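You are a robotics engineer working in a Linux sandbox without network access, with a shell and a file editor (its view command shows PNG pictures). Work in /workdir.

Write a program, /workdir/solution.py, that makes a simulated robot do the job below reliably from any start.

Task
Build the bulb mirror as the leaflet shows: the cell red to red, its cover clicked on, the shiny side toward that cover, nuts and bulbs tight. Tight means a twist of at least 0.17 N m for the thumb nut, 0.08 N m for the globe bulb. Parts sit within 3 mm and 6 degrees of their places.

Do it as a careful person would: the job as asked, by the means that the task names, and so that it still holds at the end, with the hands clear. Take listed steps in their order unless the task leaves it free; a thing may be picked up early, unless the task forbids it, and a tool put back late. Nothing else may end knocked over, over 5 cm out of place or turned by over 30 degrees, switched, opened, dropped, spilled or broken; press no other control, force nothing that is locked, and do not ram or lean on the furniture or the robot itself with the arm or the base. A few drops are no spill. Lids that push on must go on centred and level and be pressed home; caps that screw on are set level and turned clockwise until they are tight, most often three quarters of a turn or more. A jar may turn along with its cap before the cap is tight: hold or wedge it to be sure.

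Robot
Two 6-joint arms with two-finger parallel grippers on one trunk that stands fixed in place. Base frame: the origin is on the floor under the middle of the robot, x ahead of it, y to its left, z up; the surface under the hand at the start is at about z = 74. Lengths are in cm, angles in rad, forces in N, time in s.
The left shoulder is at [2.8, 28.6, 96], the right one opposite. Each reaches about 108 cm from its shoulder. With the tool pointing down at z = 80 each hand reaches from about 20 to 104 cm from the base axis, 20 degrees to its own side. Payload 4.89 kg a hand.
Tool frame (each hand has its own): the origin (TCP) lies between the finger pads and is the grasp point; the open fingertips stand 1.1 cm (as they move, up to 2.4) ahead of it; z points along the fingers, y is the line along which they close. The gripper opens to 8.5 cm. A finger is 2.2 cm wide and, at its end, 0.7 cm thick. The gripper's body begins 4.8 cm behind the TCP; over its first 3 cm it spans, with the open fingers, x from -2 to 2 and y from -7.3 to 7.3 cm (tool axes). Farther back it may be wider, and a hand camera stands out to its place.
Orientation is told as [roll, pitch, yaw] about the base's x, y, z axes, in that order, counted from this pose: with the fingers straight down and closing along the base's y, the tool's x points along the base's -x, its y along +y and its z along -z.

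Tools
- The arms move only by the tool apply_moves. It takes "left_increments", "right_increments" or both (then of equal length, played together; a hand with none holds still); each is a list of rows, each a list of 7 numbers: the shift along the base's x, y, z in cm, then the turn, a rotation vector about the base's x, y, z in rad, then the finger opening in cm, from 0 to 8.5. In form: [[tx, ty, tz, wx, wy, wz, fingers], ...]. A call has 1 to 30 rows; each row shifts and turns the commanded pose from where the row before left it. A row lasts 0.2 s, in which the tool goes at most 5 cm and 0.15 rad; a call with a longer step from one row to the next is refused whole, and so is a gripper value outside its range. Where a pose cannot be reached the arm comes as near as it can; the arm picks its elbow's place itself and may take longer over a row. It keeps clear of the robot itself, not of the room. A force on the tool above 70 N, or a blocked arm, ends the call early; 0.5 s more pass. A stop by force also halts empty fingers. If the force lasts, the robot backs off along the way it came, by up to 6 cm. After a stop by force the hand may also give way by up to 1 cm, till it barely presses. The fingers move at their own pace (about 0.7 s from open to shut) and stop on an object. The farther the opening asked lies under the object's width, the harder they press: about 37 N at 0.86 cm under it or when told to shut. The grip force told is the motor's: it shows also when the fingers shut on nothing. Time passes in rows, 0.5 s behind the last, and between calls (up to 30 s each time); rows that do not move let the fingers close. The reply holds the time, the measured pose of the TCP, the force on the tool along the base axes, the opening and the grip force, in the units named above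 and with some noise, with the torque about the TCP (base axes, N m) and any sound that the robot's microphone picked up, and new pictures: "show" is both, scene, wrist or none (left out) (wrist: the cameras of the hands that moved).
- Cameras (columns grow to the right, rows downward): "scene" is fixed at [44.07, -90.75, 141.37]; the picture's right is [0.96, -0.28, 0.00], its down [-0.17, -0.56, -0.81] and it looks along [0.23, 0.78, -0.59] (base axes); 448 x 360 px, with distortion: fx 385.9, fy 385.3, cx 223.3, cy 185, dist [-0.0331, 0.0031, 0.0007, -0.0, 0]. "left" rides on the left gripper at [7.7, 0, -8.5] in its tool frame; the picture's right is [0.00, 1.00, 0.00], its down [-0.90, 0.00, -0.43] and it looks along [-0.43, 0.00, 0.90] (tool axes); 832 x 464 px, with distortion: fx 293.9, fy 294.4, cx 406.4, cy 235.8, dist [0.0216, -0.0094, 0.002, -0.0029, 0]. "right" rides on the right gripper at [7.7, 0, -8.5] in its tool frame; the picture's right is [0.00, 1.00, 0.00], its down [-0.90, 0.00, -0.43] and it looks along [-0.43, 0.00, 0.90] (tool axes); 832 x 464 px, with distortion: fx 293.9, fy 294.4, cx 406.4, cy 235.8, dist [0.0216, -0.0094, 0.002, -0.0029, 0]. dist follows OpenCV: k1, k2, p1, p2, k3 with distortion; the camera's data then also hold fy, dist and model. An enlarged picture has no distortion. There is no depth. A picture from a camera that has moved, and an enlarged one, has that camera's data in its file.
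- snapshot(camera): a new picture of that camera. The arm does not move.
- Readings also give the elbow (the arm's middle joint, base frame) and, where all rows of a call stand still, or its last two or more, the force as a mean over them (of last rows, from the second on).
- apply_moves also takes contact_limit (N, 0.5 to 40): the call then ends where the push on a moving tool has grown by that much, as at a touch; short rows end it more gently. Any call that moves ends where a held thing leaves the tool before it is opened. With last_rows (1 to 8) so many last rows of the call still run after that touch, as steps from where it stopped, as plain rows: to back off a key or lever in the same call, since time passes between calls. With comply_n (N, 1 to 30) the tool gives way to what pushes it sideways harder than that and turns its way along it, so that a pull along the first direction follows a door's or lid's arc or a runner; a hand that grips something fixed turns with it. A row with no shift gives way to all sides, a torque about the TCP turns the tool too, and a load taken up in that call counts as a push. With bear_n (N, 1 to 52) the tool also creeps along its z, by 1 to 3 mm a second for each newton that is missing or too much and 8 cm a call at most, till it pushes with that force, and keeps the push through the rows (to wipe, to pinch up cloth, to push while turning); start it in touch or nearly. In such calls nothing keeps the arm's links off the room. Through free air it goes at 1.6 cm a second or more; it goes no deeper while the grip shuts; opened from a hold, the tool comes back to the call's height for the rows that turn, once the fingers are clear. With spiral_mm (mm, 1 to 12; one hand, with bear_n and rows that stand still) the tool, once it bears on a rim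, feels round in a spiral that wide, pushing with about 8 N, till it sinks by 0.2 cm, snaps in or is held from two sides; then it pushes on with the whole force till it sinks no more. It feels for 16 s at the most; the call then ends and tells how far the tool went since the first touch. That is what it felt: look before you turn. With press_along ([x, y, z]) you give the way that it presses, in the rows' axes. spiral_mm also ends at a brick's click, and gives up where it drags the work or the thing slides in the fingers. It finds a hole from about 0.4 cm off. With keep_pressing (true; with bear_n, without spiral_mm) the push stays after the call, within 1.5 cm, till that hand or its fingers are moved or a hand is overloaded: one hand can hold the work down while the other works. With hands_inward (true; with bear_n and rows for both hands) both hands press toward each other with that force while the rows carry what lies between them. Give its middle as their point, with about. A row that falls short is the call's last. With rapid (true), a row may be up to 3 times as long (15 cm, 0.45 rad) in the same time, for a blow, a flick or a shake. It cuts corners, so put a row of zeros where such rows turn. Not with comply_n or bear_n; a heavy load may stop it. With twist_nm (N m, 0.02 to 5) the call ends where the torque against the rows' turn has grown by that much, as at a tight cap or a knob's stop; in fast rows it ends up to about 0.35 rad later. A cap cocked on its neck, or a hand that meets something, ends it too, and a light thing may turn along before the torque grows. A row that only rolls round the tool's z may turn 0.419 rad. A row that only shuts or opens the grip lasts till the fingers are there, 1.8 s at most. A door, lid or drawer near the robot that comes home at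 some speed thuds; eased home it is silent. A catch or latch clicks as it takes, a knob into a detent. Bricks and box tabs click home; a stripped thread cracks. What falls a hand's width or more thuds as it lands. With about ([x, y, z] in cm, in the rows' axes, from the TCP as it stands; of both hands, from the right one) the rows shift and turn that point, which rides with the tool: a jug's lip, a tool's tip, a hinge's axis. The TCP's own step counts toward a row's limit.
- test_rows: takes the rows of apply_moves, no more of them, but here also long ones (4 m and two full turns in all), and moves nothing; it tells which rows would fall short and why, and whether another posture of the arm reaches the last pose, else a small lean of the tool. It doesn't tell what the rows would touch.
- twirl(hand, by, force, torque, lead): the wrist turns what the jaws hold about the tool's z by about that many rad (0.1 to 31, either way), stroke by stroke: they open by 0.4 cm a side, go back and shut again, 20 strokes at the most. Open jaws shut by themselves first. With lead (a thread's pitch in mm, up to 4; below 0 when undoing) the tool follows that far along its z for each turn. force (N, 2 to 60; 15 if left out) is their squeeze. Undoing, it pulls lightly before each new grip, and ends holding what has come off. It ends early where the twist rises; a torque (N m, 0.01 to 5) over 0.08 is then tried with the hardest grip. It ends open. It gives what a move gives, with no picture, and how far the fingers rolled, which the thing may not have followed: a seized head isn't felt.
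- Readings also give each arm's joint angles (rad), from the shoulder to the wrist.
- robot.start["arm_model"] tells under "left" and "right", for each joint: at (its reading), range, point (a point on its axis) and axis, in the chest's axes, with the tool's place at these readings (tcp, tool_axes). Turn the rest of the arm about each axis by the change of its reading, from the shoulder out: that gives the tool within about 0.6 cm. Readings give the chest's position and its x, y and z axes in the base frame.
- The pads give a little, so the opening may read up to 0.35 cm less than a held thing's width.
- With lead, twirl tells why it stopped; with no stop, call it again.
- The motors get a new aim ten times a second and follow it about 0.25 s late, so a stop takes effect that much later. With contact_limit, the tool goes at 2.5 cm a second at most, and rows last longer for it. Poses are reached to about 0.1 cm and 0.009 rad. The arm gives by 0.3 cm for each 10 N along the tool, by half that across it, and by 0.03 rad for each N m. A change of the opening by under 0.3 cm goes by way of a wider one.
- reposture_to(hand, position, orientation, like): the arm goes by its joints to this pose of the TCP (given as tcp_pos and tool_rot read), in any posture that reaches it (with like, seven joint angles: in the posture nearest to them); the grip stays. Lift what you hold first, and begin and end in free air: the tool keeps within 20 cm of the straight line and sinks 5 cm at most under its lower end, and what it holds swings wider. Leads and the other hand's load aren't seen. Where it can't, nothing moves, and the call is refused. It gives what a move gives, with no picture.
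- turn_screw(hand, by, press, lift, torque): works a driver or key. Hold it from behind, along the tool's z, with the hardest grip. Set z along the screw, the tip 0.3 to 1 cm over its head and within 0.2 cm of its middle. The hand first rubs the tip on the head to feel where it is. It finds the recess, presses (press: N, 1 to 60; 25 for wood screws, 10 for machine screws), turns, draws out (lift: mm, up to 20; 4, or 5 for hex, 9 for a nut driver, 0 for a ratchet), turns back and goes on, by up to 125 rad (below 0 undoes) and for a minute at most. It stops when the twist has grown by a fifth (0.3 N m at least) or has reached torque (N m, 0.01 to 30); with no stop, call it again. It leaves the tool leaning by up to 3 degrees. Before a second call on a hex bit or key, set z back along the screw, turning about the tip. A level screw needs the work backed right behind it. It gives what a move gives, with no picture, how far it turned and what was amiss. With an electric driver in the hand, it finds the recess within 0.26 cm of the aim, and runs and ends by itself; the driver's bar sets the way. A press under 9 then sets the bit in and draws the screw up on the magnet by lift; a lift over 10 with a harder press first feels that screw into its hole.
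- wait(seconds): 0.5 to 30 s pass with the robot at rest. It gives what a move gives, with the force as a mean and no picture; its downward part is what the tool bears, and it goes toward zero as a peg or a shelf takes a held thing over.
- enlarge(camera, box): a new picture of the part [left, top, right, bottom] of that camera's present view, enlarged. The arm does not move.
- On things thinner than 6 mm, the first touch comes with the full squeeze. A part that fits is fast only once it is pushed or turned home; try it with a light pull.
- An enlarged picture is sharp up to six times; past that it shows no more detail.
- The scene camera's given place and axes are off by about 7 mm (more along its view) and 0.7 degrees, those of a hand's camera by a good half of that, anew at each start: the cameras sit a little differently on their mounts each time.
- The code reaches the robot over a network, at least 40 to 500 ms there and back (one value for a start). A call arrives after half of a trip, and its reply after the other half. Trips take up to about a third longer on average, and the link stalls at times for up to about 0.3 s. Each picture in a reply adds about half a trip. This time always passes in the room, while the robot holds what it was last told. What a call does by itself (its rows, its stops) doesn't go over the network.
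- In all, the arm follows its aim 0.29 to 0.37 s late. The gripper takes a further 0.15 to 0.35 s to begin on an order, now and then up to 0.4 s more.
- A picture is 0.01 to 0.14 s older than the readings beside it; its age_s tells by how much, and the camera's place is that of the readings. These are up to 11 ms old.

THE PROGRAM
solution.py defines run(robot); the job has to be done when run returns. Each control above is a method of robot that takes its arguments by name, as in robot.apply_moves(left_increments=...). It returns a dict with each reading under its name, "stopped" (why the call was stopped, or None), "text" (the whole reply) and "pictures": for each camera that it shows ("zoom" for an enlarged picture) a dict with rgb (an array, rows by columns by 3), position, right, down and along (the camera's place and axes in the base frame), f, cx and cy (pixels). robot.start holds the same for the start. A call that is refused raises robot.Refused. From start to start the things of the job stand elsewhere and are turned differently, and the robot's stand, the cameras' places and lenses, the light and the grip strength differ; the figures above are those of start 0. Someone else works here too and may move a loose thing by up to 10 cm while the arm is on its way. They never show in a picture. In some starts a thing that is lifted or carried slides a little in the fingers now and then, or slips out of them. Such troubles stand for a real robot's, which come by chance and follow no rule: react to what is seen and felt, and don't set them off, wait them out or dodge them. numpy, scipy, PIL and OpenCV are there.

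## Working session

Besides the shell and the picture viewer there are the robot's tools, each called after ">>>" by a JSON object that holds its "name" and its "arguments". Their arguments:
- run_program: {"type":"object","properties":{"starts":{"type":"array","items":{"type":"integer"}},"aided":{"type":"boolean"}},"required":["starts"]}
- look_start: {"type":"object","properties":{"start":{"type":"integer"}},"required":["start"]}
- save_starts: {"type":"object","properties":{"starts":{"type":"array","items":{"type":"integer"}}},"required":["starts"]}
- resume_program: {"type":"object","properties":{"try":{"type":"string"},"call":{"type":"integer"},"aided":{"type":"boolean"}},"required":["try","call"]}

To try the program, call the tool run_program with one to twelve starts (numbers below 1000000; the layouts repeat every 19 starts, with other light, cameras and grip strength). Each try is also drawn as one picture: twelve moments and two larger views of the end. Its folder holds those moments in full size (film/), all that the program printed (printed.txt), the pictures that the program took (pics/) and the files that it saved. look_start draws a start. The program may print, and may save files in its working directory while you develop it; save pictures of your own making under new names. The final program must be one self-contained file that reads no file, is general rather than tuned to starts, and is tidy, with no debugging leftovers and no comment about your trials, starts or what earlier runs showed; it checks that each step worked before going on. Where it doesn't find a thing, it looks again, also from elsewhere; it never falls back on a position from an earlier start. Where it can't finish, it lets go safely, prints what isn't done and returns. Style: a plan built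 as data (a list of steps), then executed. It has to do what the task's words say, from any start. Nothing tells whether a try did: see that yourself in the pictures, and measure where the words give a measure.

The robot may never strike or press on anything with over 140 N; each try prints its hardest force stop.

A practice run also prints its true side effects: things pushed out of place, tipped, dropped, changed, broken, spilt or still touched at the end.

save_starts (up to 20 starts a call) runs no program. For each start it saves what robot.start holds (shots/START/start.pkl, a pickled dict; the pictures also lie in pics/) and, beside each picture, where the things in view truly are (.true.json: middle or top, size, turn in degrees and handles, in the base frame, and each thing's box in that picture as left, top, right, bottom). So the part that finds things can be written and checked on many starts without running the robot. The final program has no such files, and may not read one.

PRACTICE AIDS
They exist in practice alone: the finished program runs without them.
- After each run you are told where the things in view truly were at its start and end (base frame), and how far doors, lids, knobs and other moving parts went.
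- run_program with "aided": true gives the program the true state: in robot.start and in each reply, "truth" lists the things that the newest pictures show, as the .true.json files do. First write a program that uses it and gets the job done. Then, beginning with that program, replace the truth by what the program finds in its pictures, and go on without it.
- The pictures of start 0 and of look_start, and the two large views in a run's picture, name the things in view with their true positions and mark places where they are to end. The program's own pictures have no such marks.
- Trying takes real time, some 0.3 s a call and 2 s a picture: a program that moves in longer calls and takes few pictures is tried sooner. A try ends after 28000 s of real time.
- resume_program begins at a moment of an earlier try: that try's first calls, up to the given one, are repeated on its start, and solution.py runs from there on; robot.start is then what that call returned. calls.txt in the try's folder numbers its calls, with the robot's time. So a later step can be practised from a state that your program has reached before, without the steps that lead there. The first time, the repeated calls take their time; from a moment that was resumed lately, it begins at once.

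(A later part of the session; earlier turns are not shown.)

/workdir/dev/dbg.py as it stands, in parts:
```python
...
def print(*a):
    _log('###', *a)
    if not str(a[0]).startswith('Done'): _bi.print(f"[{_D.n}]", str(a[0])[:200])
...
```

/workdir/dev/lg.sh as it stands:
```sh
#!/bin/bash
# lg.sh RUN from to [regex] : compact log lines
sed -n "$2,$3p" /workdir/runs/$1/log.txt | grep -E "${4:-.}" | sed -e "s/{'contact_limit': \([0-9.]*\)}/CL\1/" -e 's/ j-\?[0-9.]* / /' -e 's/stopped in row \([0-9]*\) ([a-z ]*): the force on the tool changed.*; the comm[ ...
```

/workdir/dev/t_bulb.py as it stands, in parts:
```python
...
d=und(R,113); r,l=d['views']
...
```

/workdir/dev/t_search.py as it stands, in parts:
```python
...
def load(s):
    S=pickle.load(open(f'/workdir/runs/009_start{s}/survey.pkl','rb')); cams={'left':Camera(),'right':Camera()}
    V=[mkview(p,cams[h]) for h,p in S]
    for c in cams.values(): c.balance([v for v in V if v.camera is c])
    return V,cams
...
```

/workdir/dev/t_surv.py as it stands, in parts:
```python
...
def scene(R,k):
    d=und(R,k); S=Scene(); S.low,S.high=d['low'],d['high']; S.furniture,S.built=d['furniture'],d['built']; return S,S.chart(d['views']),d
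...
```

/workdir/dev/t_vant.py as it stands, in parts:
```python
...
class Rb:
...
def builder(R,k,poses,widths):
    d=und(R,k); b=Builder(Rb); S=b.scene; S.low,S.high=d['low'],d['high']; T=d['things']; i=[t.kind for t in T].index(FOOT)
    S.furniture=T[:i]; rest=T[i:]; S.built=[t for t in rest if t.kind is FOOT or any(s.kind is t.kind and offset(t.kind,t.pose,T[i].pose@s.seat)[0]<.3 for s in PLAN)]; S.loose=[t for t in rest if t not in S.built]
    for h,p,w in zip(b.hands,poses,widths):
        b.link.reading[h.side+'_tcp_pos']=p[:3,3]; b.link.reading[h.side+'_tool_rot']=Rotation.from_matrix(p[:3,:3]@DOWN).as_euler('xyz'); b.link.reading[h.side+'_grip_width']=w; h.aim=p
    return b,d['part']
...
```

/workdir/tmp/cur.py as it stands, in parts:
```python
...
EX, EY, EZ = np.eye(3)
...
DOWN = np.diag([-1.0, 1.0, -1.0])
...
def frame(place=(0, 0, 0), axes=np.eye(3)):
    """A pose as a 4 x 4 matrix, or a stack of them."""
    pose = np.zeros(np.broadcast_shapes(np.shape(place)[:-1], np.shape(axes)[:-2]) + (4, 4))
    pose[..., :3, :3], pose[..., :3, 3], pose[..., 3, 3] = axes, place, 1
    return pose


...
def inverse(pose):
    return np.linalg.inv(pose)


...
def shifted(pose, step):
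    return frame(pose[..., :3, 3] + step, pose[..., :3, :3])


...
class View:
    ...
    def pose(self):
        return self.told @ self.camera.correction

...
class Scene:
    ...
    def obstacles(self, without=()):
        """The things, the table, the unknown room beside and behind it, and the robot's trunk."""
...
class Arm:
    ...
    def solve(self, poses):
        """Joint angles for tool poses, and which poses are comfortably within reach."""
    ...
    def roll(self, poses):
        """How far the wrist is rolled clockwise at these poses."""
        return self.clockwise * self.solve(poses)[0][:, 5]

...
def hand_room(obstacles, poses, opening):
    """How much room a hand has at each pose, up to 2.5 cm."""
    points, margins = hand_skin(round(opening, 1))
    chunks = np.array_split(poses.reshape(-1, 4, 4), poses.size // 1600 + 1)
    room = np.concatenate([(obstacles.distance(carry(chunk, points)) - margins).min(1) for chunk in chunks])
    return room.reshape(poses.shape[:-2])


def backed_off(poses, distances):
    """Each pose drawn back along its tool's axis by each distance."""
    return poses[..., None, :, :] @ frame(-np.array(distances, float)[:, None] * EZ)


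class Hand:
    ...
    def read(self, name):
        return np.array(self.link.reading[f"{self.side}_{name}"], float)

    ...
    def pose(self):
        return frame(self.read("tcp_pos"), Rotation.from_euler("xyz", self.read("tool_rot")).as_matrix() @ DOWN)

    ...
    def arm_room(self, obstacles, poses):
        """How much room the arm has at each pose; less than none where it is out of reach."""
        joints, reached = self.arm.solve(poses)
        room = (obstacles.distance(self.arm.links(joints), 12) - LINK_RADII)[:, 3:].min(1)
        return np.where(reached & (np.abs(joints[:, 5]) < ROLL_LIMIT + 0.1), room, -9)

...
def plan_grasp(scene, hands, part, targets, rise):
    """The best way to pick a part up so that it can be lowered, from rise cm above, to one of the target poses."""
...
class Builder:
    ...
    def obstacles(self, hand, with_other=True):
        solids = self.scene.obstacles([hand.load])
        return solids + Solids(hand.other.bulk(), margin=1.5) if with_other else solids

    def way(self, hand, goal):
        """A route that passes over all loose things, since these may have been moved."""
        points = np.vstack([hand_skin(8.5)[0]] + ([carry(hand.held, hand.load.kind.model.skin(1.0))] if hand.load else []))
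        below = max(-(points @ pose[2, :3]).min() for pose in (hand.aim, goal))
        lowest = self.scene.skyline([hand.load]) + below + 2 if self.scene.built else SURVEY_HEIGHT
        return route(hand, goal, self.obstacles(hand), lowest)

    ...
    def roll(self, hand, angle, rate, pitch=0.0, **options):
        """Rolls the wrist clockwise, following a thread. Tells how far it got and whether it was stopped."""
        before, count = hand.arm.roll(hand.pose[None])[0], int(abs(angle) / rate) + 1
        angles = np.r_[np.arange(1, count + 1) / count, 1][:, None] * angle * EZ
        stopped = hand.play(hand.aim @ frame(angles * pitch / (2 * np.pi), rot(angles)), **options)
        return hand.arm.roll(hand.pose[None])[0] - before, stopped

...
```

>>> {"name": "run_program", "arguments": {"starts": [38,40,41,63,46,39,42,43], "aided": true}}

```text
start 38: the program ran to its end; ended at 1302 s after 490 calls; force stops 0; side effects: mi nut1 on the floor; picture: runs/019_start38/film.png
truly, at the start (base frame, cm): mirror foot middle [78.2, -7.2, 82.2], turned -81.0 degrees; grooved post middle [70.4, 29.6, 80.0], turned 176.0 degrees; grooved post middle [69.4, 15.6, 80.0], turned 176.0 degrees; mirror panel middle [77.3, 22.0, 79.9], turned -94.0 degrees; light bar middle [73.8, 38.4, 76.0], turned 7.0 degrees; battery cell middle [61.9, -30.0, 75.4], turned -90.0 degrees; battery cover middle [67.3, -42.9, 75.7], turned 64.0 degrees; thumb nut middle [83.5, -23.7, 74.6], turned -27.0 degrees; thumb nut middle [53.7, -39.6, 74.6], turned -7.0 degrees; globe bulb middle [62.1, -3.0, 76.2], turned -156.0 degrees; globe bulb middle [63.2, -15.2, 76.2], turned -21.0 degrees; globe bulb middle [78.5, -54.1, 76.2], turned 57.0 degrees; frame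 tray middle [68.1, 22.7, 75.7], turned -94.0 degrees; bulb tray middle [68.5, -36.0, 75.0], turned -90.0 degrees
truly, at the end (base frame, cm): mirror foot middle [78.3, -7.2, 82.2], turned -82.0 degrees; grooved post middle [78.8, 2.8, 81.7], turned -82.0 degrees; grooved post middle [81.7, -16.6, 81.7], turned 99.0 degrees; mirror panel middle [80.2, -6.9, 81.6], turned -81.0 degrees; light bar middle [80.3, -6.8, 88.8], turned -82.0 degrees; battery cover middle [75.9, -7.5, 77.5], turned 98.0 degrees; thumb nut middle [81.7, -16.8, 89.6], turned -45.0 degrees; thumb nut middle [10.6, -101.1, 1.2], turned 2.0 degrees; globe bulb middle [62.1, -3.0, 76.2], turned -156.0 degrees; globe bulb middle [63.2, -15.2, 76.2], turned -21.0 degrees; globe bulb middle [78.5, -54.1, 76.2], turned 57.0 degrees; frame tray middle [68.2, 22.7, 75.7], turned -94.0 degrees; bulb tray middle [68.6, -36.0, 75.0], turned -90.0 degrees
[358] At the second nut: the nut is not in the fingers any more.
[391] At the second nut: the foot is not to be seen.
[398] One view is left out: there is no free way for the right hand.
[401] One view is left out: there is no free way for the left hand.
[405] At the second nut: the foot is not to be seen.
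[471] The nut is looked for anew.
[479] One view is left out: there is no free way for the right hand.
[482] One view is left out: there is no free way for the left hand.
[486] At the second nut: the foot is not to be seen.
[490] The nut is looked for anew.
~~~~~~~~~~^^^^^^
  File "solution.py", line 1989, in put_in
    part = hand.load if hand else self.choose_part(step)
                                  ~~~~~~~~~~~~~~~~^^^^^^
  File "solution.py", line 1715, in choose_part
    print(f"The {step.kind.name} is looked for anew.")
    ~~~~~^^^^^^^^^^^^^^^^^^^^^^^^^^^^^^^^^^^^^^^^^^^^^
  File "<string>", line 6, in print
RuntimeError: too many troubles

calls 490 robot 1302s real 2133s cpu 441s built 8

start 40: the program ran to its end; ended at 1486 s after 683 calls; force stops 0; side effects: none; picture: runs/019_start40/film.png
truly, at the start (base frame, cm): mirror foot middle [60.5, 7.0, 82.2], turned -90.0 degrees; grooved post middle [62.9, 44.7, 80.0], turned 176.0 degrees; grooved post middle [62.0, 30.7, 80.0], turned 176.0 degrees; mirror panel middle [69.8, 37.3, 79.9], turned -94.0 degrees; light bar middle [50.7, 35.5, 76.7], turned -90.0 degrees; battery cell middle [53.0, -17.8, 75.4], turned -96.0 degrees; battery cover middle [46.7, -3.6, 75.2], turned -29.0 degrees; thumb nut middle [68.7, -12.2, 74.9], turned 70.0 degrees; thumb nut middle [61.8, -7.5, 74.6], turned 84.0 degrees; globe bulb middle [51.2, 8.9, 76.2], turned -116.0 degrees; globe bulb middle [67.7, -20.7, 76.7], turned -86.0 degrees; globe bulb middle [68.8, -1.3, 76.2], turned -175.0 degrees; frame tray middle [60.7, 37.8, 75.7], turned -94.0 degrees; bulb tray middle [59.0, -24.4, 75.0], turned -96.0 degrees; mirror leaflet middle [84.7, 4.8, 87.3], turned -90.0 degrees
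truly, at the end (base frame, cm): mirror foot middle [60.5, 7.0, 82.2], turned -89.0 degrees; grooved post middle [62.4, 16.8, 81.7], turned -90.0 degrees; grooved post middle [62.6, -2.8, 81.7], turned 91.0 degrees; mirror panel middle [62.5, 7.0, 81.6], turned -90.0 degrees; light bar middle [62.6, 7.0, 88.8], turned -89.0 degrees; battery cell middle [58.1, 7.0, 77.3], turned -90.0 degrees; battery cover middle [58.1, 7.0, 77.5], turned -89.0 degrees; thumb nut middle [62.4, 17.0, 89.6], turned 64.0 degrees; thumb nut middle [62.6, -3.0, 89.6], turned 52.0 degrees; globe bulb middle [62.6, 1.8, 91.3], turned -154.0 degrees; globe bulb middle [62.5, 12.2, 91.3], turned -19.0 degrees; globe bulb middle [62.6, 7.0, 91.3], turned -156.0 degrees; frame tray middle [60.7, 37.8, 75.7], turned -94.0 degrees; bulb tray middle [59.0, -24.4, 75.0], turned -96.0 degrees
[93] At the cover: the cover is not where it was.
[96] The cover is looked for anew.
calls 683 robot 1486s real 2305s cpu 322s built 12

start 41: the program ran to its end; ended at 1398 s after 650 calls; force stops 0; side effects: none; picture: runs/019_start41/film.png
truly, at the start (base frame, cm): mirror foot middle [56.1, -10.3, 82.2], turned 94.0 degrees; grooved post middle [52.0, 28.8, 80.0], turned 173.0 degrees; grooved post middle [50.2, 15.0, 80.0], turned 173.0 degrees; mirror panel middle [58.4, 20.9, 79.9], turned -97.0 degrees; light bar middle [38.2, 13.5, 76.7], turned 69.0 degrees; battery cell middle [41.9, -30.0, 75.4], turned -90.0 degrees; battery cover middle [45.4, -53.8, 75.2], turned -87.0 degrees; thumb nut middle [58.9, -33.4, 75.1], turned 12.0 degrees; thumb nut middle [39.4, -50.8, 74.6], turned -177.0 degrees; globe bulb middle [31.6, -16.8, 76.2], turned -176.0 degrees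; globe bulb middle [78.0, -35.8, 76.2], turned 173.0 degrees; globe bulb middle [64.1, -42.0, 76.2], turned 110.0 degrees; bulb tray middle [48.5, -36.0, 75.0], turned -90.0 degrees; mirror leaflet middle [75.4, -4.9, 87.3], turned -92.0 degrees; frame tray middle [49.3, 22.1, 75.7], turned -97.0 degrees
truly, at the end (base frame, cm): mirror foot middle [56.2, -10.3, 82.2], turned 95.0 degrees; grooved post middle [55.0, -20.2, 81.7], turned 92.0 degrees; grooved post middle [53.4, -0.6, 81.7], turned -84.0 degrees; mirror panel middle [54.3, -10.4, 81.6], turned 95.0 degrees; light bar middle [54.2, -10.5, 88.8], turned 95.0 degrees; battery cell middle [58.6, -10.1, 77.3], turned 95.0 degrees; battery cover middle [58.6, -10.1, 77.5], turned -85.0 degrees; thumb nut middle [53.4, -0.5, 89.6], turned 26.0 degrees; thumb nut middle [55.0, -20.4, 89.6], turned -164.0 degrees; globe bulb middle [54.2, -10.5, 91.3], turned -151.0 degrees; globe bulb middle [54.6, -15.7, 91.3], turned -119.0 degrees; globe bulb middle [53.8, -5.3, 91.3], turned 179.0 degrees; bulb tray middle [48.5, -36.0, 75.0], turned -90.0 degrees; frame tray middle [49.2, 22.1, 75.7], turned -98.0 degrees
calls 650 robot 1398s real 2190s cpu 293s built 12

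start 63: the program ran to its end; ended at 912 s after 408 calls; force stops 0; side effects: none; picture: runs/019_start63/film.png
truly, at the start (base frame, cm): mirror foot middle [42.5, 5.7, 82.2], turned 174.0 degrees; grooved post middle [48.3, 39.6, 80.0], turned -171.0 degrees; grooved post middle [50.4, 25.8, 80.0], turned -171.0 degrees; mirror panel middle [56.7, 33.8, 79.9], turned -81.0 degrees; light bar middle [41.3, 47.2, 75.6], turned -160.0 degrees; battery cell middle [41.9, -20.0, 75.4], turned -90.0 degrees; battery cover middle [39.7, -30.6, 75.7], turned -89.0 degrees; thumb nut middle [57.9, -4.0, 74.6], turned 174.0 degrees; thumb nut middle [37.4, -5.4, 74.6], turned 174.0 degrees; globe bulb middle [53.1, -13.2, 76.2], turned 54.0 degrees; globe bulb middle [48.6, -27.3, 76.7], turned 64.0 degrees; globe bulb middle [66.5, -41.8, 76.2], turned -144.0 degrees; mirror leaflet middle [75.0, -5.1, 87.3], turned -85.0 degrees; bulb tray middle [48.5, -26.0, 75.0], turned -90.0 degrees; frame tray middle [47.6, 32.4, 75.7], turned -81.0 degrees
truly, at the end (base frame, cm): mirror foot middle [42.3, 5.7, 82.2], turned 174.0 degrees; grooved post middle [51.9, 2.7, 81.7], turned 174.0 degrees; grooved post middle [32.4, 4.7, 81.7], turned -6.0 degrees; mirror panel middle [42.2, 3.7, 81.6], turned 174.0 degrees; light bar middle [42.1, 3.7, 88.8], turned 174.0 degrees; battery cover middle [42.6, 8.1, 77.5], turned -6.0 degrees; thumb nut middle [61.6, -8.4, 74.6], turned -138.0 degrees; thumb nut middle [32.2, 4.7, 89.6], turned 146.0 degrees; globe bulb middle [53.1, -13.2, 76.2], turned 54.0 degrees; globe bulb middle [48.6, -27.3, 76.7], turned 64.0 degrees; globe bulb middle [66.5, -41.8, 76.2], turned -144.0 degrees; mirror leaflet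 middle [75.0, -5.1, 87.3], turned -85.0 degrees; bulb tray middle [48.5, -26.0, 75.0], turned -90.0 degrees; frame tray middle [47.6, 32.4, 75.7], turned -81.0 degrees
[359] At the second nut: the nut is not in the fingers any more.
[380] The nut cannot go in as it lies; it is set down elsewhere first.
[380] At the second nut: the fingers cannot get at the nut.
[385] The nut cannot go in as it lies; it is set down elsewhere first.
[385] At the second nut: the fingers cannot get at the nut.
[385] The nut is looked for anew.
[404] The nut cannot go in as it lies; it is set down elsewhere first.
[404] At the second nut: the fingers cannot get at the nut.
[408] The nut cannot go in as it lies; it is set down elsewhere first.
[408] At the second nut: the fingers cannot get at the nut.
126, in run
    builder.perform(step)
    ~~~~~~~~~~~~~~~^^^^^^
  File "solution.py", line 2106, in perform
    self.persist(step.name, lambda: self.mount(step))
    ~~~~~~~~~~~~^^^^^^^^^^^^^^^^^^^^^^^^^^^^^^^^^^^^^
  File "solution.py", line 2088, in persist
    print(f"At {name}: {trouble}.")
    ~~~~~^^^^^^^^^^^^^^^^^^^^^^^^^^
  File "<string>", line 6, in print
RuntimeError: too many troubles

calls 408 robot 912s real 1586s cpu 271s built 8

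start 46: the program ran to its end; ended at 1360 s after 643 calls; force stops 0; side effects: none; picture: runs/019_start46/film.png
truly, at the start (base frame, cm): mirror foot middle [64.8, 0.3, 82.2], turned -75.0 degrees; grooved post middle [60.5, 39.6, 80.0], turned -174.0 degrees; grooved post middle [62.0, 25.6, 80.0], turned -174.0 degrees; mirror panel middle [68.6, 33.4, 79.9], turned -84.0 degrees; light bar middle [52.4, 16.5, 76.4], turned -90.0 degrees; battery cell middle [51.9, -20.0, 75.4], turned -90.0 degrees; battery cover middle [42.6, -33.0, 75.2], turned -95.0 degrees; thumb nut middle [46.1, -7.2, 74.6], turned -2.0 degrees; thumb nut middle [55.3, -42.4, 74.6], turned 40.0 degrees; globe bulb middle [81.5, -34.5, 75.2], turned -96.0 degrees; globe bulb middle [59.8, -27.1, 76.7], turned 5.0 degrees; globe bulb middle [43.2, -23.8, 76.2], turned -32.0 degrees; bulb tray middle [58.5, -26.0, 75.0], turned -90.0 degrees; frame tray middle [59.4, 32.4, 75.7], turned -84.0 degrees; mirror leaflet middle [86.1, 6.7, 87.3], turned -95.0 degrees
truly, at the end (base frame, cm): mirror foot middle [64.7, 0.1, 82.2], turned -74.0 degrees; grooved post middle [64.0, 10.0, 81.7], turned -75.0 degrees; grooved post middle [69.2, -8.8, 81.7], turned 105.0 degrees; mirror panel middle [66.6, 0.6, 81.6], turned -74.0 degrees; light bar middle [66.6, 0.6, 88.8], turned -74.0 degrees; battery cell middle [62.4, -0.5, 77.3], turned -75.0 degrees; battery cover middle [62.4, -0.5, 77.5], turned -74.0 degrees; thumb nut middle [69.3, -9.0, 89.6], turned 4.0 degrees; thumb nut middle [63.9, 10.3, 89.6], turned 90.0 degrees; globe bulb middle [65.2, 5.7, 91.3], turned 19.0 degrees; globe bulb middle [66.6, 0.6, 91.3], turned 25.0 degrees; globe bulb middle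 [68.0, -4.4, 91.3], turned 33.0 degrees; frame tray middle [59.4, 32.4, 75.7], turned -84.0 degrees; bulb tray middle [58.5, -26.0, 75.0], turned -90.0 degrees
calls 643 robot 1360s real 2104s cpu 269s built 12

start 39: the program ran to its end; ended at 1233 s after 470 calls; force stops 0; side effects: none; picture: runs/019_start39/film.png
truly, at the start (base frame, cm): mirror foot middle [64.8, 2.1, 82.2], turned -154.0 degrees; grooved post middle [71.8, 34.3, 80.0], turned -177.0 degrees; grooved post middle [72.5, 20.3, 80.0], turned -177.0 degrees; mirror panel middle [79.5, 27.6, 79.9], turned -87.0 degrees; light bar middle [59.8, 27.1, 76.7], turned -63.0 degrees; battery cell middle [63.2, -18.2, 75.4], turned -85.0 degrees; battery cover middle [52.6, -22.0, 75.2], turned 111.0 degrees; thumb nut middle [53.6, -36.5, 74.6], turned -124.0 degrees; thumb nut middle [60.4, -26.6, 75.1], turned -99.0 degrees; globe bulb middle [59.7, -36.4, 77.1], turned -20.0 degrees; globe bulb middle [75.2, -13.6, 76.7], turned -4.0 degrees; globe bulb middle [81.6, 0.1, 76.2], turned -92.0 degrees; bulb tray middle [70.3, -23.6, 75.0], turned -85.0 degrees; frame tray middle [70.3, 27.2, 75.7], turned -87.0 degrees
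truly, at the end (base frame, cm): mirror foot middle [64.2, 2.0, 82.2], turned -154.0 degrees; grooved post middle [73.9, 4.5, 81.7], turned -154.0 degrees; grooved post middle [56.2, -4.1, 81.7], turned 27.0 degrees; mirror panel middle [65.1, 0.2, 81.6], turned -154.0 degrees; light bar middle [65.0, 0.1, 88.8], turned -154.0 degrees; battery cell middle [63.1, 4.1, 77.3], turned -154.0 degrees; battery cover middle [63.1, 4.1, 77.5], turned -154.0 degrees; thumb nut middle [74.1, 4.5, 89.6], turned -109.0 degrees; thumb nut middle [56.1, -4.2, 89.6], turned -89.0 degrees; globe bulb middle [59.7, -36.4, 77.1], turned -20.0 degrees; globe bulb middle [75.2, -13.6, 76.7], turned -4.0 degrees; globe bulb middle [81.6, 0.1, 76.2], turned -92.0 degrees; frame tray middle [70.3, 27.2, 75.7], turned -87.0 degrees; bulb tray middle [70.3, -23.6, 75.0], turned -85.0 degrees
[443] At the middle bulb: there is no free way for the right hand.
[447] At the middle bulb: there is no free way for the right hand.
[450] At the middle bulb: there is no free way for the right hand.
[454] At the middle bulb: there is no free way for the right hand.
[457] At the middle bulb: there is no free way for the right hand.
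[461] At the middle bulb: there is no free way for the right hand.
[464] At the middle bulb: there is no free way for the right hand.
[468] At the middle bulb: there is no free way for the right hand.
[468] Stopped: the middle bulb did not succeed. Not done: the middle bulb; the second bulb; the third bulb.
calls 470 robot 1233s real 2056s cpu 386s built 9

start 42: the program ran to its end; ended at 1733 s after 710 calls; force stops 0; side effects: none; picture: runs/019_start42/film.png
truly, at the start (base frame, cm): mirror foot middle [61.2, 1.8, 82.2], turned -93.0 degrees; grooved post middle [60.2, 35.6, 80.0], turned 176.0 degrees; grooved post middle [59.1, 21.7, 80.0], turned 176.0 degrees; mirror panel middle [67.0, 28.1, 79.9], turned -94.0 degrees; light bar middle [46.7, 21.2, 76.7], turned 59.0 degrees; battery cell middle [51.9, -20.0, 75.4], turned -90.0 degrees; battery cover middle [54.3, -30.3, 75.7], turned 123.0 degrees; thumb nut middle [52.0, -7.0, 74.6], turned 7.0 degrees; thumb nut middle [66.7, -29.6, 75.1], turned 169.0 degrees; globe bulb middle [47.3, 0.9, 76.2], turned -65.0 degrees; globe bulb middle [63.1, -24.2, 76.7], turned -77.0 degrees; globe bulb middle [71.5, -16.2, 76.2], turned 100.0 degrees; bulb tray middle [58.5, -26.0, 75.0], turned -90.0 degrees; frame tray middle [57.9, 28.8, 75.7], turned -94.0 degrees; mirror leaflet middle [85.8, -1.3, 87.3], turned -86.0 degrees
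truly, at the end (base frame, cm): mirror foot middle [61.3, 1.8, 82.2], turned -93.0 degrees; grooved post middle [63.8, 11.5, 81.7], turned -93.0 degrees; grooved post middle [62.9, -8.1, 81.7], turned 87.0 degrees; mirror panel middle [63.4, 1.8, 81.6], turned -93.0 degrees; light bar middle [63.4, 1.7, 88.8], turned 87.0 degrees; battery cell middle [59.0, 1.9, 77.3], turned -92.0 degrees; battery cover middle [58.9, 1.9, 77.5], turned 87.0 degrees; thumb nut middle [62.9, -8.3, 89.6], turned -3.0 degrees; thumb nut middle [63.8, 11.7, 89.6], turned -179.0 degrees; globe bulb middle [63.4, 1.7, 91.3], turned -46.0 degrees; globe bulb middle [63.6, 6.9, 91.3], turned -11.0 degrees; globe bulb middle [63.1, -3.5, 91.3], turned 150.0 degrees; frame tray middle [57.9, 28.8, 75.7], turned -94.0 degrees; bulb tray middle [58.5, -26.0, 75.0], turned -90.0 degrees
[89] At the cover: the fingers met something on the way to the cover.
[95] The cover is looked for anew.
[144] The cover stopped 0.4 cm short of its seat.
calls 710 robot 1733s real 2513s cpu 328s built 12

start 43: the program ran to its end; ended at 1478 s after 680 calls; force stops 0; side effects: none; picture: runs/019_start43/film.png
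truly, at the start (base frame, cm): mirror foot middle [56.6, 5.8, 82.2], turned -95.0 degrees; grooved post middle [57.3, 41.7, 80.0], turned 176.0 degrees; grooved post middle [56.4, 27.8, 80.0], turned 176.0 degrees; mirror panel middle [64.2, 34.3, 79.9], turned -94.0 degrees; light bar middle [41.8, 28.7, 76.4], turned -65.0 degrees; battery cell middle [46.9, -15.0, 75.4], turned -90.0 degrees; battery cover middle [67.4, -8.4, 75.2], turned -78.0 degrees; thumb nut middle [39.4, -21.5, 74.6], turned 12.0 degrees; thumb nut middle [46.6, 5.6, 74.6], turned 4.0 degrees; globe bulb middle [58.0, -19.6, 76.7], turned 172.0 degrees; globe bulb middle [39.9, -3.9, 76.2], turned -172.0 degrees; globe bulb middle [73.7, -21.0, 76.2], turned -146.0 degrees; frame tray middle [55.1, 34.9, 75.7], turned -94.0 degrees; bulb tray middle [53.5, -21.0, 75.0], turned -90.0 degrees; mirror leaflet middle [81.0, 7.0, 87.3], turned -90.0 degrees
truly, at the end (base frame, cm): mirror foot middle [56.4, 5.6, 82.2], turned -94.0 degrees; grooved post middle [59.1, 15.3, 81.7], turned -94.0 degrees; grooved post middle [57.8, -4.3, 81.7], turned 83.0 degrees; mirror panel middle [58.5, 5.5, 81.6], turned -94.0 degrees; light bar middle [58.3, 5.5, 88.8], turned -94.0 degrees; battery cover middle [54.0, 5.8, 77.5], turned -94.0 degrees; thumb nut middle [59.1, 15.5, 89.6], turned -71.0 degrees; thumb nut middle [57.8, -4.5, 89.6], turned -28.0 degrees; globe bulb middle [58.0, 0.3, 91.3], turned -142.0 degrees; globe bulb middle [58.3, 5.5, 91.3], turned -171.0 degrees; globe bulb middle [58.7, 10.7, 91.3], turned -98.0 degrees; frame tray middle [55.1, 34.9, 75.7], turned -94.0 degrees; bulb tray middle [53.6, -21.0, 75.0], turned -90.0 degrees
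[352] At the second nut: the nut is not in the fingers any more.
calls 680 robot 1478s real 2279s cpu 325s built 12
```

```bash
cd /workdir && for r in 019_start38 019_start63 019_start43; do n=$(grep -n "not in the fingers" runs/$r/log.txt | head -1 | cut -d: -f1); echo == $r; dev/lg.sh $r $((n-15)) $((n)) . 200; done
```

```text
== 019_start38
  FIT116 nut 1v e0.95(58) c0.94 moved 0.10/4.5 at [ 53.73 -39.57  74.65] yaw -0.5 tilt 1.2 TRUE d[-0.03 -0.03 -0.05] yaw -7.0 tilt 0 inspect>best_reading>fit
  FIT117 nut 9v e0.91(160) c0.88 moved 0.02/0.5 at [ 53.72 -39.56  74.64] yaw -0.4 tilt 1.5 TRUE d[-0.02 -0.04 -0.04] yaw -7.0 tilt 0 inspect>refine>fit
  FIT118 nut 9v e0.91(160) c0.88 moved 0.02/0.5 at [ 53.72 -39.56  74.64] yaw -0.4 tilt 1.5 TRUE d[-0.02 -0.04 -0.04] yaw -7.0 tilt 0 inspect>refine>fit
  GRASP119 nut right cost 0.10 hold0 open 4.0 lean 0.03/0.00
350 t836 r 26r  [53.67,-39.68,82.69] e0.10/0.012 F[-1.0,-0.1,-0.1] M[-0.03,0.01,0.0] w3.96/0.1 take_hold>travel>follow  
351 r enlarge [337,196,476,275] fetch>take_hold>look
  FIT120 nut 2v e0.92(114) c0.97 moved 0.03/0.9 at [ 53.74 -39.58  74.65] yaw -0.4 tilt 0.6 TRUE d[-0.04 -0.02 -0.05] yaw -7.0 tilt 0 take_hold>refine>fit
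  FIT121 nut 2v e0.93(114) c0.97 moved 0.03/0.8 at [ 53.74 -39.58  74.65] yaw -0.5 tilt 0.7 TRUE d[-0.04 -0.02 -0.05] yaw -7.0 tilt 0 take_hold>refine>fit
352 t838 r 2r  [53.55,-39.55,81.22] e0.17/0.012 F[0.0,0.1,-0.9] M[-0.02,-0.02,-0.01] w3.96/0.2 fetch>take_hold  
353 t841 r 10r CL6 [53.83,-39.56,76.83] e0.14/0.012 F[0.2,-0.9,0.2] M[-0.01,-0.01,0.01] w3.96/0.1 fetch>take_hold  
354 t844 r 3r  [53.83,-39.55,76.83] e0.03/0.012 F[-0.5,-1.1,-0.1] M[-0.01,0.03,-0.02] w2.44/40.3 take_hold>pinch>grip  
355 t845 r 5r CL15 [53.71,-39.53,78.37] e0.12/0.012 F[0.5,0.6,0.0] M[0.03,0.0,0.01] w2.44/40.6 fetch>lift  
356 t847 r 3r  [53.69,-39.52,79.98] e0.15/0.012 F[-0.1,-0.3,-0.8] M[0.01,0.01,-0.01] w2.44/40.8 fetch>lift  
357 t851 l 15r  [48.47,41.74,108.01] e0.54/0.004 F[0.1,-0.2,0.8] M[-0.02,0.01,-0.01] w8.52/0.0 park>leave>follow  
358 t854 r 26r  [53.55,-39.69,95.07] e49.76/0.924 F[-0.2,-0.2,0.0] M[0.02,-0.01,-0.04] w0.0/32.7 insert>travel>follow STOP 8  the held thing left the thud,thud,thud
### At the second nut: the nut is not in the fingers any more.
== 019_start63
  FIT117 nut 1v e0.93(58) c0.94 moved 0.09/4.7 at [57.92 -3.91 74.58] yaw 0.3 tilt 0.9 TRUE d[-0.02 -0.09  0.02] yaw 174.0 tilt 0 inspect>best_reading>fit
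  FIT118 nut 9v e0.88(188) c0.88 moved 0.05/0.3 at [57.94 -3.94 74.61] yaw 0.3 tilt 1.2 TRUE d[-0.04 -0.06 -0.01] yaw 174.0 tilt 0 inspect>refine>fit
  FIT119 nut 9v e0.88(188) c0.88 moved 0.05/0.5 at [57.94 -3.94 74.61] yaw 0.3 tilt 1.3 TRUE d[-0.04 -0.06 -0.01] yaw 174.0 tilt 0 inspect>refine>fit
  GRASP120 nut right cost 0.51 hold0 open 4.0 lean 0.02/0.00
351 t726 r 30r  [57.84,-3.82,82.71] e0.05/0.011 F[0.4,-0.1,0.4] M[-0.02,0.01,-0.01] w3.96/0.1 take_hold>travel>follow  
352 t727 r 1r  [57.83,-3.83,82.72] e0.04/0.011 F[-0.1,0.0,-0.5] M[-0.02,0.0,0.02] w3.96/0.2 take_hold>travel>follow  
353 r enlarge [343,192,482,271] fetch>take_hold>look
  FIT121 nut 2v e0.93(115) c0.97 moved 0.09/1.0 at [57.93 -4.02 74.66] yaw 0.3 tilt 1.0 TRUE d[-0.03  0.02 -0.06] yaw 174.0 tilt 0 take_hold>refine>fit
  FIT122 nut 2v e0.93(115) c0.97 moved 0.09/1.0 at [57.93 -4.02 74.66] yaw 0.3 tilt 1.0 TRUE d[-0.03  0.02 -0.06] yaw 174.0 tilt 0 take_hold>refine>fit
354 t728 r 2r  [57.93,-3.88,81.25] e0.03/0.011 F[-1.2,0.4,0.5] M[-0.03,0.01,0.04] w3.96/0.0 fetch>take_hold  
355 t731 r 10r CL6 [57.9,-4.02,76.84] e0.09/0.011 F[-0.1,0.5,-0.2] M[-0.01,-0.04,0.0] w3.96/0.1 fetch>take_hold  
356 t733 r 3r  [57.89,-4.02,76.85] e0.03/0.011 F[-0.1,0.5,0.8] M[0.01,-0.02,0.04] w2.41/22.8 take_hold>pinch>grip  
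357 t735 r 5r CL15 [57.97,-4.04,78.28] e0.09/0.011 F[0.0,0.0,-0.5] M[-0.01,-0.01,0.01] w2.41/22.9 fetch>lift  
358 t736 r 3r  [57.95,-4.04,79.81] e0.02/0.011 F[0.0,-0.5,-1.5] M[0.0,-0.03,0.0] w2.41/22.8 fetch>lift  
359 t738 r 12r  [58.01,-4.06,93.97] e9.34/0.148 F[-0.8,-1.5,-0.3] M[0.0,-0.02,0.03] w0.0/18.7 insert>travel>follow STOP 7  the held thing left the 
### At the second nut: the nut is not in the fingers any more.
== 019_start43
344 r enlarge [335,163,473,240] choose_part>inspect>look
  FIT115 nut 1v e0.95(59) c0.94 moved 0.13/5.8 at [ 39.42 -21.41  74.6 ] yaw -0.1 tilt 0.3 TRUE d[-0.02 -0.09 -0.  ] yaw 12.0 tilt 0 inspect>best_reading>fit
  FIT116 nut 9v e0.94(108) c0.74 moved 0.05/0.3 at [ 39.41 -21.45  74.63] yaw -0.1 tilt 0.3 TRUE d[-0.01 -0.05 -0.03] yaw 12.0 tilt 0 inspect>refine>fit
  FIT117 nut 9v e0.94(108) c0.74 moved 0.02/0.5 at [ 39.41 -21.43  74.61] yaw -0.1 tilt 0.4 TRUE d[-0.01 -0.07 -0.01] yaw 12.0 tilt 0 inspect>refine>fit
  GRASP118 nut right cost 0.28 hold0 open 4.0 lean 0.01/0.00
345 t743 r 30r  [39.08,-21.52,82.82] e0.33/0.011 F[0.0,0.2,-0.4] M[0.0,-0.03,0.01] w3.97/0.2 take_hold>travel>follow  
346 t744 r 1r  [39.09,-21.52,82.82] e0.32/0.010 F[-0.7,-0.4,-0.2] M[0.02,-0.01,0.01] w3.97/0.2 take_hold>travel>follow  
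347 r enlarge [333,197,472,274] fetch>take_hold>look
  FIT119 nut 2v e0.96(117) c0.97 moved 0.06/1.7 at [ 39.4  -21.48  74.65] yaw -0.1 tilt 1.4 TRUE d[ 0.   -0.02 -0.05] yaw 12.0 tilt 0 take_hold>refine>fit
  FIT120 nut 2v e0.95(117) c0.97 moved 0.06/0.6 at [ 39.4  -21.48  74.64] yaw -0.1 tilt 0.5 TRUE d[-0.   -0.02 -0.04] yaw 12.0 tilt 0 take_hold>refine>fit
348 t745 r 2r  [39.57,-21.43,81.18] e0.07/0.011 F[0.3,-0.6,0.6] M[0.0,-0.02,0.01] w3.97/0.0 fetch>take_hold  
349 t748 r 10r CL6 [39.58,-21.39,76.61] e0.21/0.011 F[0.0,0.4,-0.8] M[-0.01,0.01,0.01] w3.97/0.1 fetch>take_hold  
350 t750 r 3r  [39.58,-21.39,76.61] e0.04/0.011 F[-0.2,0.4,0.7] M[0.0,-0.01,0.0] w2.57/23.9 take_hold>pinch>grip  
351 t751 r 5r CL15 [39.6,-21.39,78.2] e0.08/0.011 F[-0.8,-0.7,0.0] M[-0.04,-0.02,0.0] w2.57/23.7 fetch>lift  
352 t753 r 3r  [39.57,-21.39,79.69] e0.03/0.011 F[-0.9,1.2,0.7] M[-0.02,0.02,0.0] w0.0/20.0 fetch>lift  
### At the second nut: the nut is not in the fingers any more.
```

```bash
cd /workdir && cat > dev/st_slip.py <<'E'
import re,glob,sys
for f in sorted(glob.glob('/workdir/runs/01[5-9]_*/log.txt')+glob.glob('/workdir/runs/02*/log.txt')):
    L=open(f).read().split('\n'); out=[]; kind=None; n=0; z0=None; first=False
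    for l in L:
        m=re.match(r'\s+GRASP\d+ ([a-z ]+) (left|right)',l)
        if m: kind=m[1]
        if 'fetch>lift' in l and 'contact_limit' in l: n+=1; first=True; best=(0,0)
        m=re.match(r'\s+FIT(\d+) ([a-z ]+) (\d+)v e([\d.]+)\((\d+)\) c([\d.]+) moved ([\d.]+)/([\d.]+) at \[([^\]]*)\].*TRUE d\[([^\]]*)\].* (\S+)$',l)
        if m and first and 'measure_load' in m[11] and m[2]!='foot':
            first=False; d=[float(x) for x in m[10].split()]
            if float(m[7])>.45 or abs(d[2])>.45: out.append(f'{n}:{m[2]} moved {m[7]} d{d}')
        if 'not in the fingers' in l: out.append(f'{n}:{kind} DROP'); first=False
    print(f.split('/')[-2],n,out)
E
python dev/st_slip.py
```

```text
015_start19 5 []
015_start21 4 []
015_start27 8 []
015_start32 12 ['4:post moved 0.61 d[0.07, -0.09, -1.56]', '5:panel moved 0.87 d[0.11, 0.04, 0.01]']
016_start20 11 []
016_start22 11 []
016_start23 11 []
016_start24 11 []
017_start25 0 []
017_start26 12 ['8:nut DROP']
017_start28 11 []
017_start29 11 []
018_start30 11 []
018_start31 11 ['2:cover moved 0.12 d[0.06, 0.08, -0.6]', '10:bulb moved 0.03 d[-0.03, 0.06, 0.48]']
018_start33 11 []
018_start34 11 []
018_start35 11 []
018_start36 11 []
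018_start37 11 []
018_start44 3 []
019_start38 8 ['8:nut DROP']
019_start39 8 []
019_start40 11 []
019_start41 11 []
019_start42 11 []
019_start43 12 ['8:nut DROP']
019_start46 11 []
019_start63 8 ['8:nut DROP']
```

View /workdir/runs/019_start63/film.png

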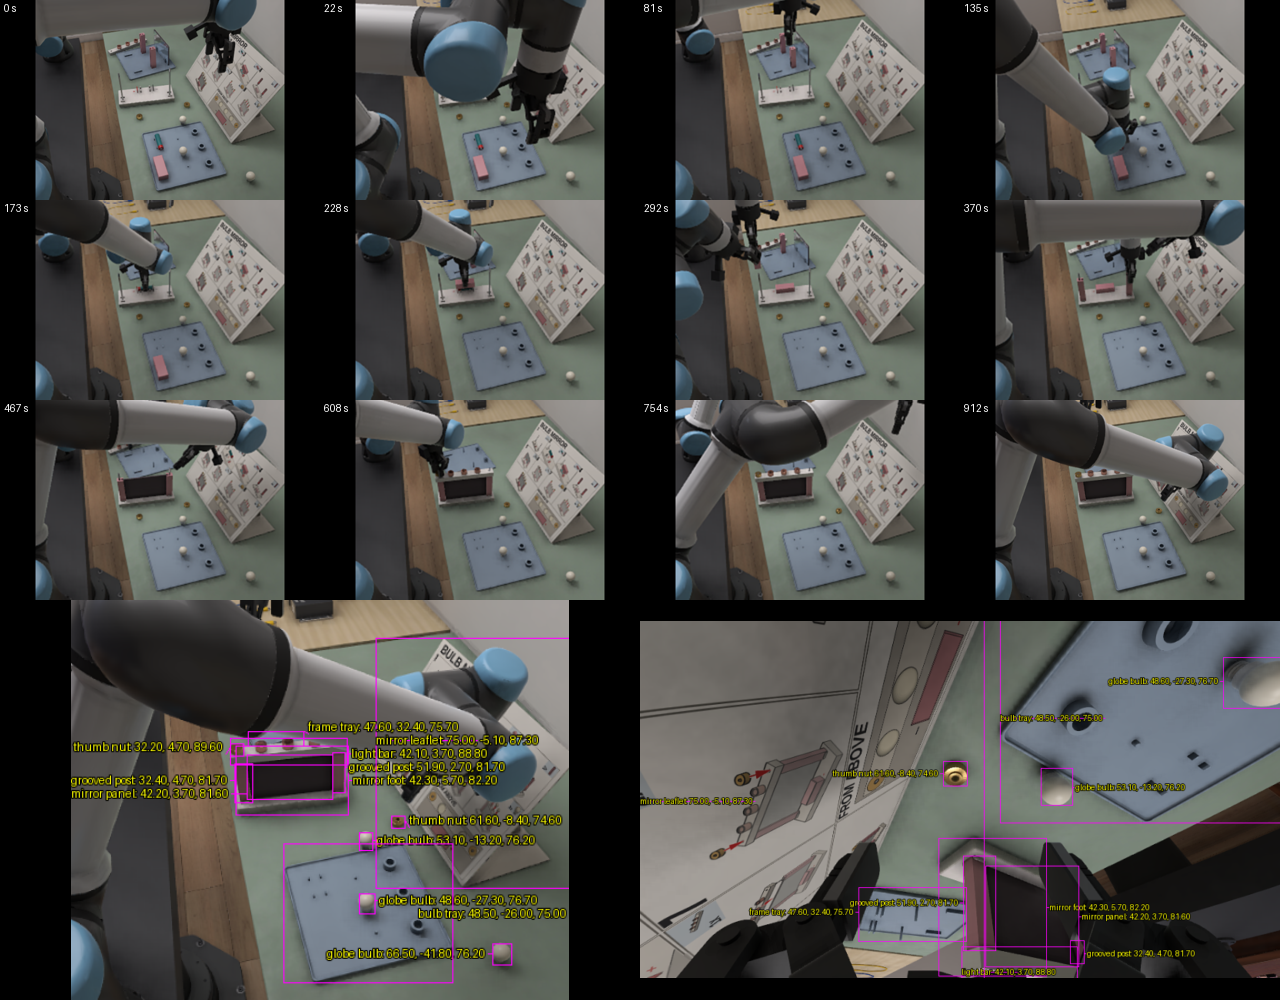

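```bash
cd /workdir && r=019_start39; n=$(grep -n "no free way" runs/$r/log.txt | head -1 | cut -d: -f1); dev/lg.sh $r $((n-9)) $((n+9)) . 200; r=019_start38; echo; n=$(grep -n "not in the fingers" runs/$r/log.txt | head -1 | cut -d: -f1); dev/lg.sh $r $((n)) $((n+400)) "###|SURVEY|nut at|foot at" 160;
```

```text
440 t952 l 13r  [83.79,4.09,89.62] e0.22/0.012 F[0.1,0.2,-0.2] M[0.0,-0.02,0.0] w8.52/0.1 vantage>travel>follow  
441 l enlarge [338,158,476,239] choose_part>inspect>look
  FIT135 bulb 1v e0.91(63) c0.78 moved 0.14/0.0 at [81.5   0.06 76.2 ] yaw 0.0 tilt 0.0 TRUE d[ 0.1   0.04 -0.  ] yaw -92.0 tilt 0 inspect>best_reading>fit
  FIT136 bulb 1v e0.91(63) c0.78 moved 0.17/6.8 at [81.51  0.09 76.25] yaw -0.1 tilt 0.3 TRUE d[ 0.09  0.01 -0.05] yaw -92.0 tilt 0 inspect>best_reading>fit
  FIT137 bulb 9v e0.80(162) c0.80 moved 0.15/0.5 at [81.53  0.15 76.32] yaw 0.0 tilt 0.5 TRUE d[ 0.07 -0.05 -0.12] yaw -92.0 tilt 0 inspect>refine>fit
  FIT138 bulb 9v e0.80(162) c0.80 moved 0.15/0.6 at [81.53  0.15 76.32] yaw 0.0 tilt 0.6 TRUE d[ 0.07 -0.05 -0.12] yaw -92.0 tilt 0 inspect>refine>fit
  GRASP139 bulb right cost 0.52 hold0 open 4.3 lean 0.01/0.00
442 t966 l 30r  [48.0,42.07,108.09] e0.11/0.009 F[-1.1,-0.1,0.1] M[0.0,-0.01,0.0] w8.52/0.2 park>leave>follow  
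443 t975 l 3r  [48.05,42.0,108.09] e0.10/0.011 F[-0.5,-0.4,0.6] M[0.01,0.01,-0.01] w8.52/0.1 park>leave>follow  
### At the middle bulb: there is no free way for the right hand.
444 t992 l 23r  [71.59,0.02,96.3] e0.14/0.011 F[-0.5,-0.6,-0.3] M[0.0,-0.01,0.03] w8.52/0.2 vantage>travel>follow  
445 l enlarge [338,164,477,241] choose_part>inspect>look
  FIT140 bulb 1v e0.96(64) c0.83 moved 0.15/0.0 at [81.54  0.08 76.19] yaw 0.0 tilt 0.0 TRUE d[0.06 0.02 0.01] yaw -92.0 tilt 0 inspect>best_reading>fit
  FIT141 bulb 1v e0.96(64) c0.82 moved 0.12/0.9 at [81.5   0.08 76.23] yaw -0.0 tilt 0.3 TRUE d[ 0.1   0.02 -0.03] yaw -92.0 tilt 0 inspect>best_reading>fit
  FIT142 bulb 2v e0.95(127) c0.81 moved 0.05/0.1 at [81.51  0.08 76.23] yaw 0.0 tilt 0.1 TRUE d[ 0.09  0.02 -0.03] yaw -92.0 tilt 0 inspect>refine>fit
  FIT143 bulb 2v e0.95(127) c0.81 moved 0.05/0.1 at [81.51  0.08 76.23] yaw 0.0 tilt 0.1 TRUE d[ 0.09  0.02 -0.03] yaw -92.0 tilt 0 inspect>refine>fit
  GRASP144 bulb right cost 0.51 hold0 open 4.3 lean 0.00/0.00
446 t1001 l 14r  [47.87,42.17,107.97] e0.22/0.013 F[0.3,-0.8,0.5] M[0.0,-0.03,-0.01] w8.52/0.0 park>leave>follow  
447 t1013 l 3r  [47.97,42.01,108.0] e0.03/0.013 F[-0.1,0.7,0.1] M[0.0,-0.03,0.03] w8.52/0.1 park>leave>follow  

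### At the second nut: the nut is not in the fingers any more.
  SURVEY122 16s
     foot at [78.27 -7.2  82.15] yaw -81.5 tilt 0.0 TRUE d[0.03 0.   0.05] yaw -82.0 tilt 0
     nut at [ 81.72 -16.8   89.6 ] yaw -81.5 tilt 0.0 TRUE d[-0.02 -0.   -0.  ] yaw -45.0 tilt 0
### At the second nut: the foot is not to be seen.
### One view is left out: there is no free way for the right hand.
### One view is left out: there is no free way for the left hand.
### At the second nut: the foot is not to be seen.
  SURVEY123 21s
     foot at [78.27 -7.19 82.15] yaw -81.7 tilt 0.0 TRUE d[ 0.03 -0.01  0.05] yaw -82.0 tilt 0
     nut at [ 81.69 -16.8   89.6 ] yaw -81.7 tilt 0.0 TRUE d[ 0.01 -0.   -0.  ] yaw -45.0 tilt 0
  SURVEY124 24s
     foot at [78.26 -7.19 82.15] yaw -81.6 tilt 0.0 TRUE d[ 0.04 -0.01  0.05] yaw -82.0 tilt 0
     nut at [ 81.71 -16.79  89.6 ] yaw -81.6 tilt 0.0 TRUE d[-0.01 -0.01 -0.  ] yaw -45.0 tilt 0
  SURVEY125 16s
     foot at [78.25 -7.2  82.15] yaw -81.4 tilt 0.0 TRUE d[0.05 0.   0.05] yaw -82.0 tilt 0
     nut at [ 81.72 -16.79  89.6 ] yaw -81.4 tilt 0.0 TRUE d[-0.02 -0.01 -0.  ] yaw -45.0 tilt 0
  SURVEY126 22s
     foot at [78.28 -7.2  82.15] yaw -81.7 tilt 0.0 TRUE d[0.02 0.   0.05] yaw -82.0 tilt 0
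     nut at [ 81.7  -16.81  89.6 ] yaw -81.7 tilt 0.0 TRUE d[ 0.    0.01 -0.  ] yaw -45.0 tilt 0
     nut at [48.79 26.93 75.11] yaw -91.0 tilt 80.8 TRUE d[ 32.91 -43.73  14.49] yaw -45.0 tilt 0
### The nut is looked for anew.
### One view is left out: there is no free way for the right hand.
### One view is left out: there is no free way for the left hand.
### At the second nut: the foot is not to be seen.
### The nut is looked for anew.
```

```bash
cd /workdir/dev && export OMP_NUM_THREADS=1 OPENBLAS_NUM_THREADS=1 && grep -E "^4[0-4][0-9] t[0-9]+ r" ../runs/019_start39/log.txt | tail -2 | cut -c1-160; cat > t_way.py <<'E'
from t_vant import *
Rb.start=pickle.load(open('/workdir/shots/1/start.pkl','rb'))
R='019_start39'
l=frame((48,42,108),DOWN)
import re
L=[x for x in open(f'/workdir/runs/{R}/log.txt') if re.match(r'4[0-3]\d t\d+ r',x)][-1]; print(L)
vs=[v for v in und(R,133)['views']+und(R,134)['views'] if v.side=='right']; r=vs[-1].told@inverse(MOUNT0)
b,part=builder(R,139,[l,r],[8.5,8.5]); d=und(R,139); h=b.hands[1]; print(h.aim[:3,3], h.arm.roll(h.aim[None]))
g=plan_grasp(b.scene,b.hands,part,d['targets'],d['rise']); goal=part.pose@backed_off(g.tool,[6.])[0]; O=b.obstacles(h); print(goal, h.arm.roll(goal[None]))
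for t in b.scene.things: print(t.kind.name,t.pose[:3,3],round(yaw(t.pose)))
for dz in (0,3,6,9,12,15,18,21,25):
    p=shifted(goal,dz*EZ)[None]; print(dz,hand_room(O,p,8.5),hand_room(O,p,4.3),h.arm_room(O,p), h.arm.solve(p))
for dz in (0,3,6,9,12,15,18,21,25):
    p=shifted(h.aim,dz*EZ)[None]; print(dz,hand_room(O,p,8.5),h.arm_room(O,p), h.arm.solve(p))
print(b.way(h,goal) is not None)
E
python t_way.py
```

```text
435 t937 r 7r  [73.92, 4.49, 96.7] e0.12/0.003 F[-1.1, 0.2, -1.2] M[-0.03, -0.03, 0.0] w3.22/0.0 j-2.334 screw  
439 t947 r 15r  [48.09, -41.98, 108.03] e0.10/0.005 F[-0.3, 0.3, -0.8] M[-0.02, 0.01, -0.02] w3.22/0.0 j-2.327 park>leave>follow  
439 t947 r 15r  [48.09, -41.98, 108.03] e0.10/0.005 F[-0.3, 0.3, -0.8] M[-0.02, 0.01, -0.02] w3.22/0.0 j-2.327 park>leave>follow  

[73.89  4.44 96.61] [-2.34]
[[-0.97 -0.26 -0.01 81.61]
 [-0.26  0.97  0.    0.12]
 [ 0.01  0.01 -1.   84.5 ]
 [ 0.    0.    0.    1.  ]] [0.09]
leaflet [86.49 -3.03 74.  ] -86
bulb tray [ 70.26 -23.75  74.  ] -84
frame tray [70.09 27.17 74.  ] -86
foot [64.13  1.91 74.  ] -154
cell [63.08  4.06 77.27] -154
cover [63.08  4.06 76.24] -154
post [56.02 -4.28 76.2 ] 26
post [73.99  4.5  76.2 ] -154
panel [65.01  0.11 76.2 ] -154
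light bar [65.01  0.11 87.2 ] -154
nut [56.02 -4.28 88.97] -154
nut [73.99  4.5  88.97] -154
bulb [ 75.48 -13.82  74.53] 0
bulb [ 59.85 -36.25  74.98] 0
bulb [81.51  0.16 74.1 ] 0
0 [2.16] [2.17] [4.5] (array([[0.35, 1.07, 0.7 , 1.76, 1.56, 0.09]]), array([ True]))
3 [2.55] [2.26] [4.5] (array([[0.35, 1.05, 0.66, 1.7 , 1.56, 0.09]]), array([ True]))
6 [2.55] [2.55] [4.5] (array([[0.35, 1.04, 0.61, 1.64, 1.56, 0.09]]), array([ True]))
9 [2.55] [2.55] [4.5] (array([[0.35, 1.03, 0.54, 1.57, 1.56, 0.09]]), array([ True]))
12 [2.55] [2.55] [4.5] (array([[0.35, 1.04, 0.45, 1.48, 1.56, 0.09]]), array([ True]))
15 [2.55] [2.55] [4.5] (array([[0.35, 1.06, 0.33, 1.38, 1.56, 0.09]]), array([ True]))
18 [2.55] [2.55] [-9.] (array([[0.35, 1.16, 0.05, 1.2 , 1.56, 0.09]]), array([False]))
21 [2.55] [2.55] [-9.] (array([[0.35, 1.09, 0.14, 1.23, 1.56, 0.09]]), array([False]))
25 [2.55] [2.55] [-9.] (array([[0.35, 1.06, 0.1 , 1.18, 1.56, 0.09]]), array([False]))
0 [2.55] [4.] (array([[ 0.44,  0.86,  0.79,  1.65,  1.57, -2.34]]), array([ True]))
3 [2.55] [4.] (array([[ 0.44,  0.85,  0.72,  1.57,  1.57, -2.34]]), array([ True]))
6 [2.55] [4.] (array([[ 0.44,  0.86,  0.64,  1.49,  1.57, -2.34]]), array([ True]))
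9 [2.55] [4.] (array([[ 0.44,  0.87,  0.53,  1.4 ,  1.57, -2.34]]), array([ True]))
12 [2.55] [3.] (array([[ 0.44,  0.91,  0.39,  1.29,  1.57, -2.34]]), array([ True]))
15 [2.55] [-9.] (array([[ 0.44,  1.01,  0.11,  1.11,  1.57, -2.34]]), array([False]))
18 [2.55] [-9.] (array([[ 0.43,  0.94,  0.18,  1.13,  1.57, -2.34]]), array([False]))
21 [2.55] [-9.] (array([[ 0.43,  0.95,  0.09,  1.07,  1.57, -2.34]]), array([False]))
25 [2.55] [-9.] (array([[ 0.43,  0.94,  0.02,  1.03,  1.56, -2.34]]), array([False]))
True
```

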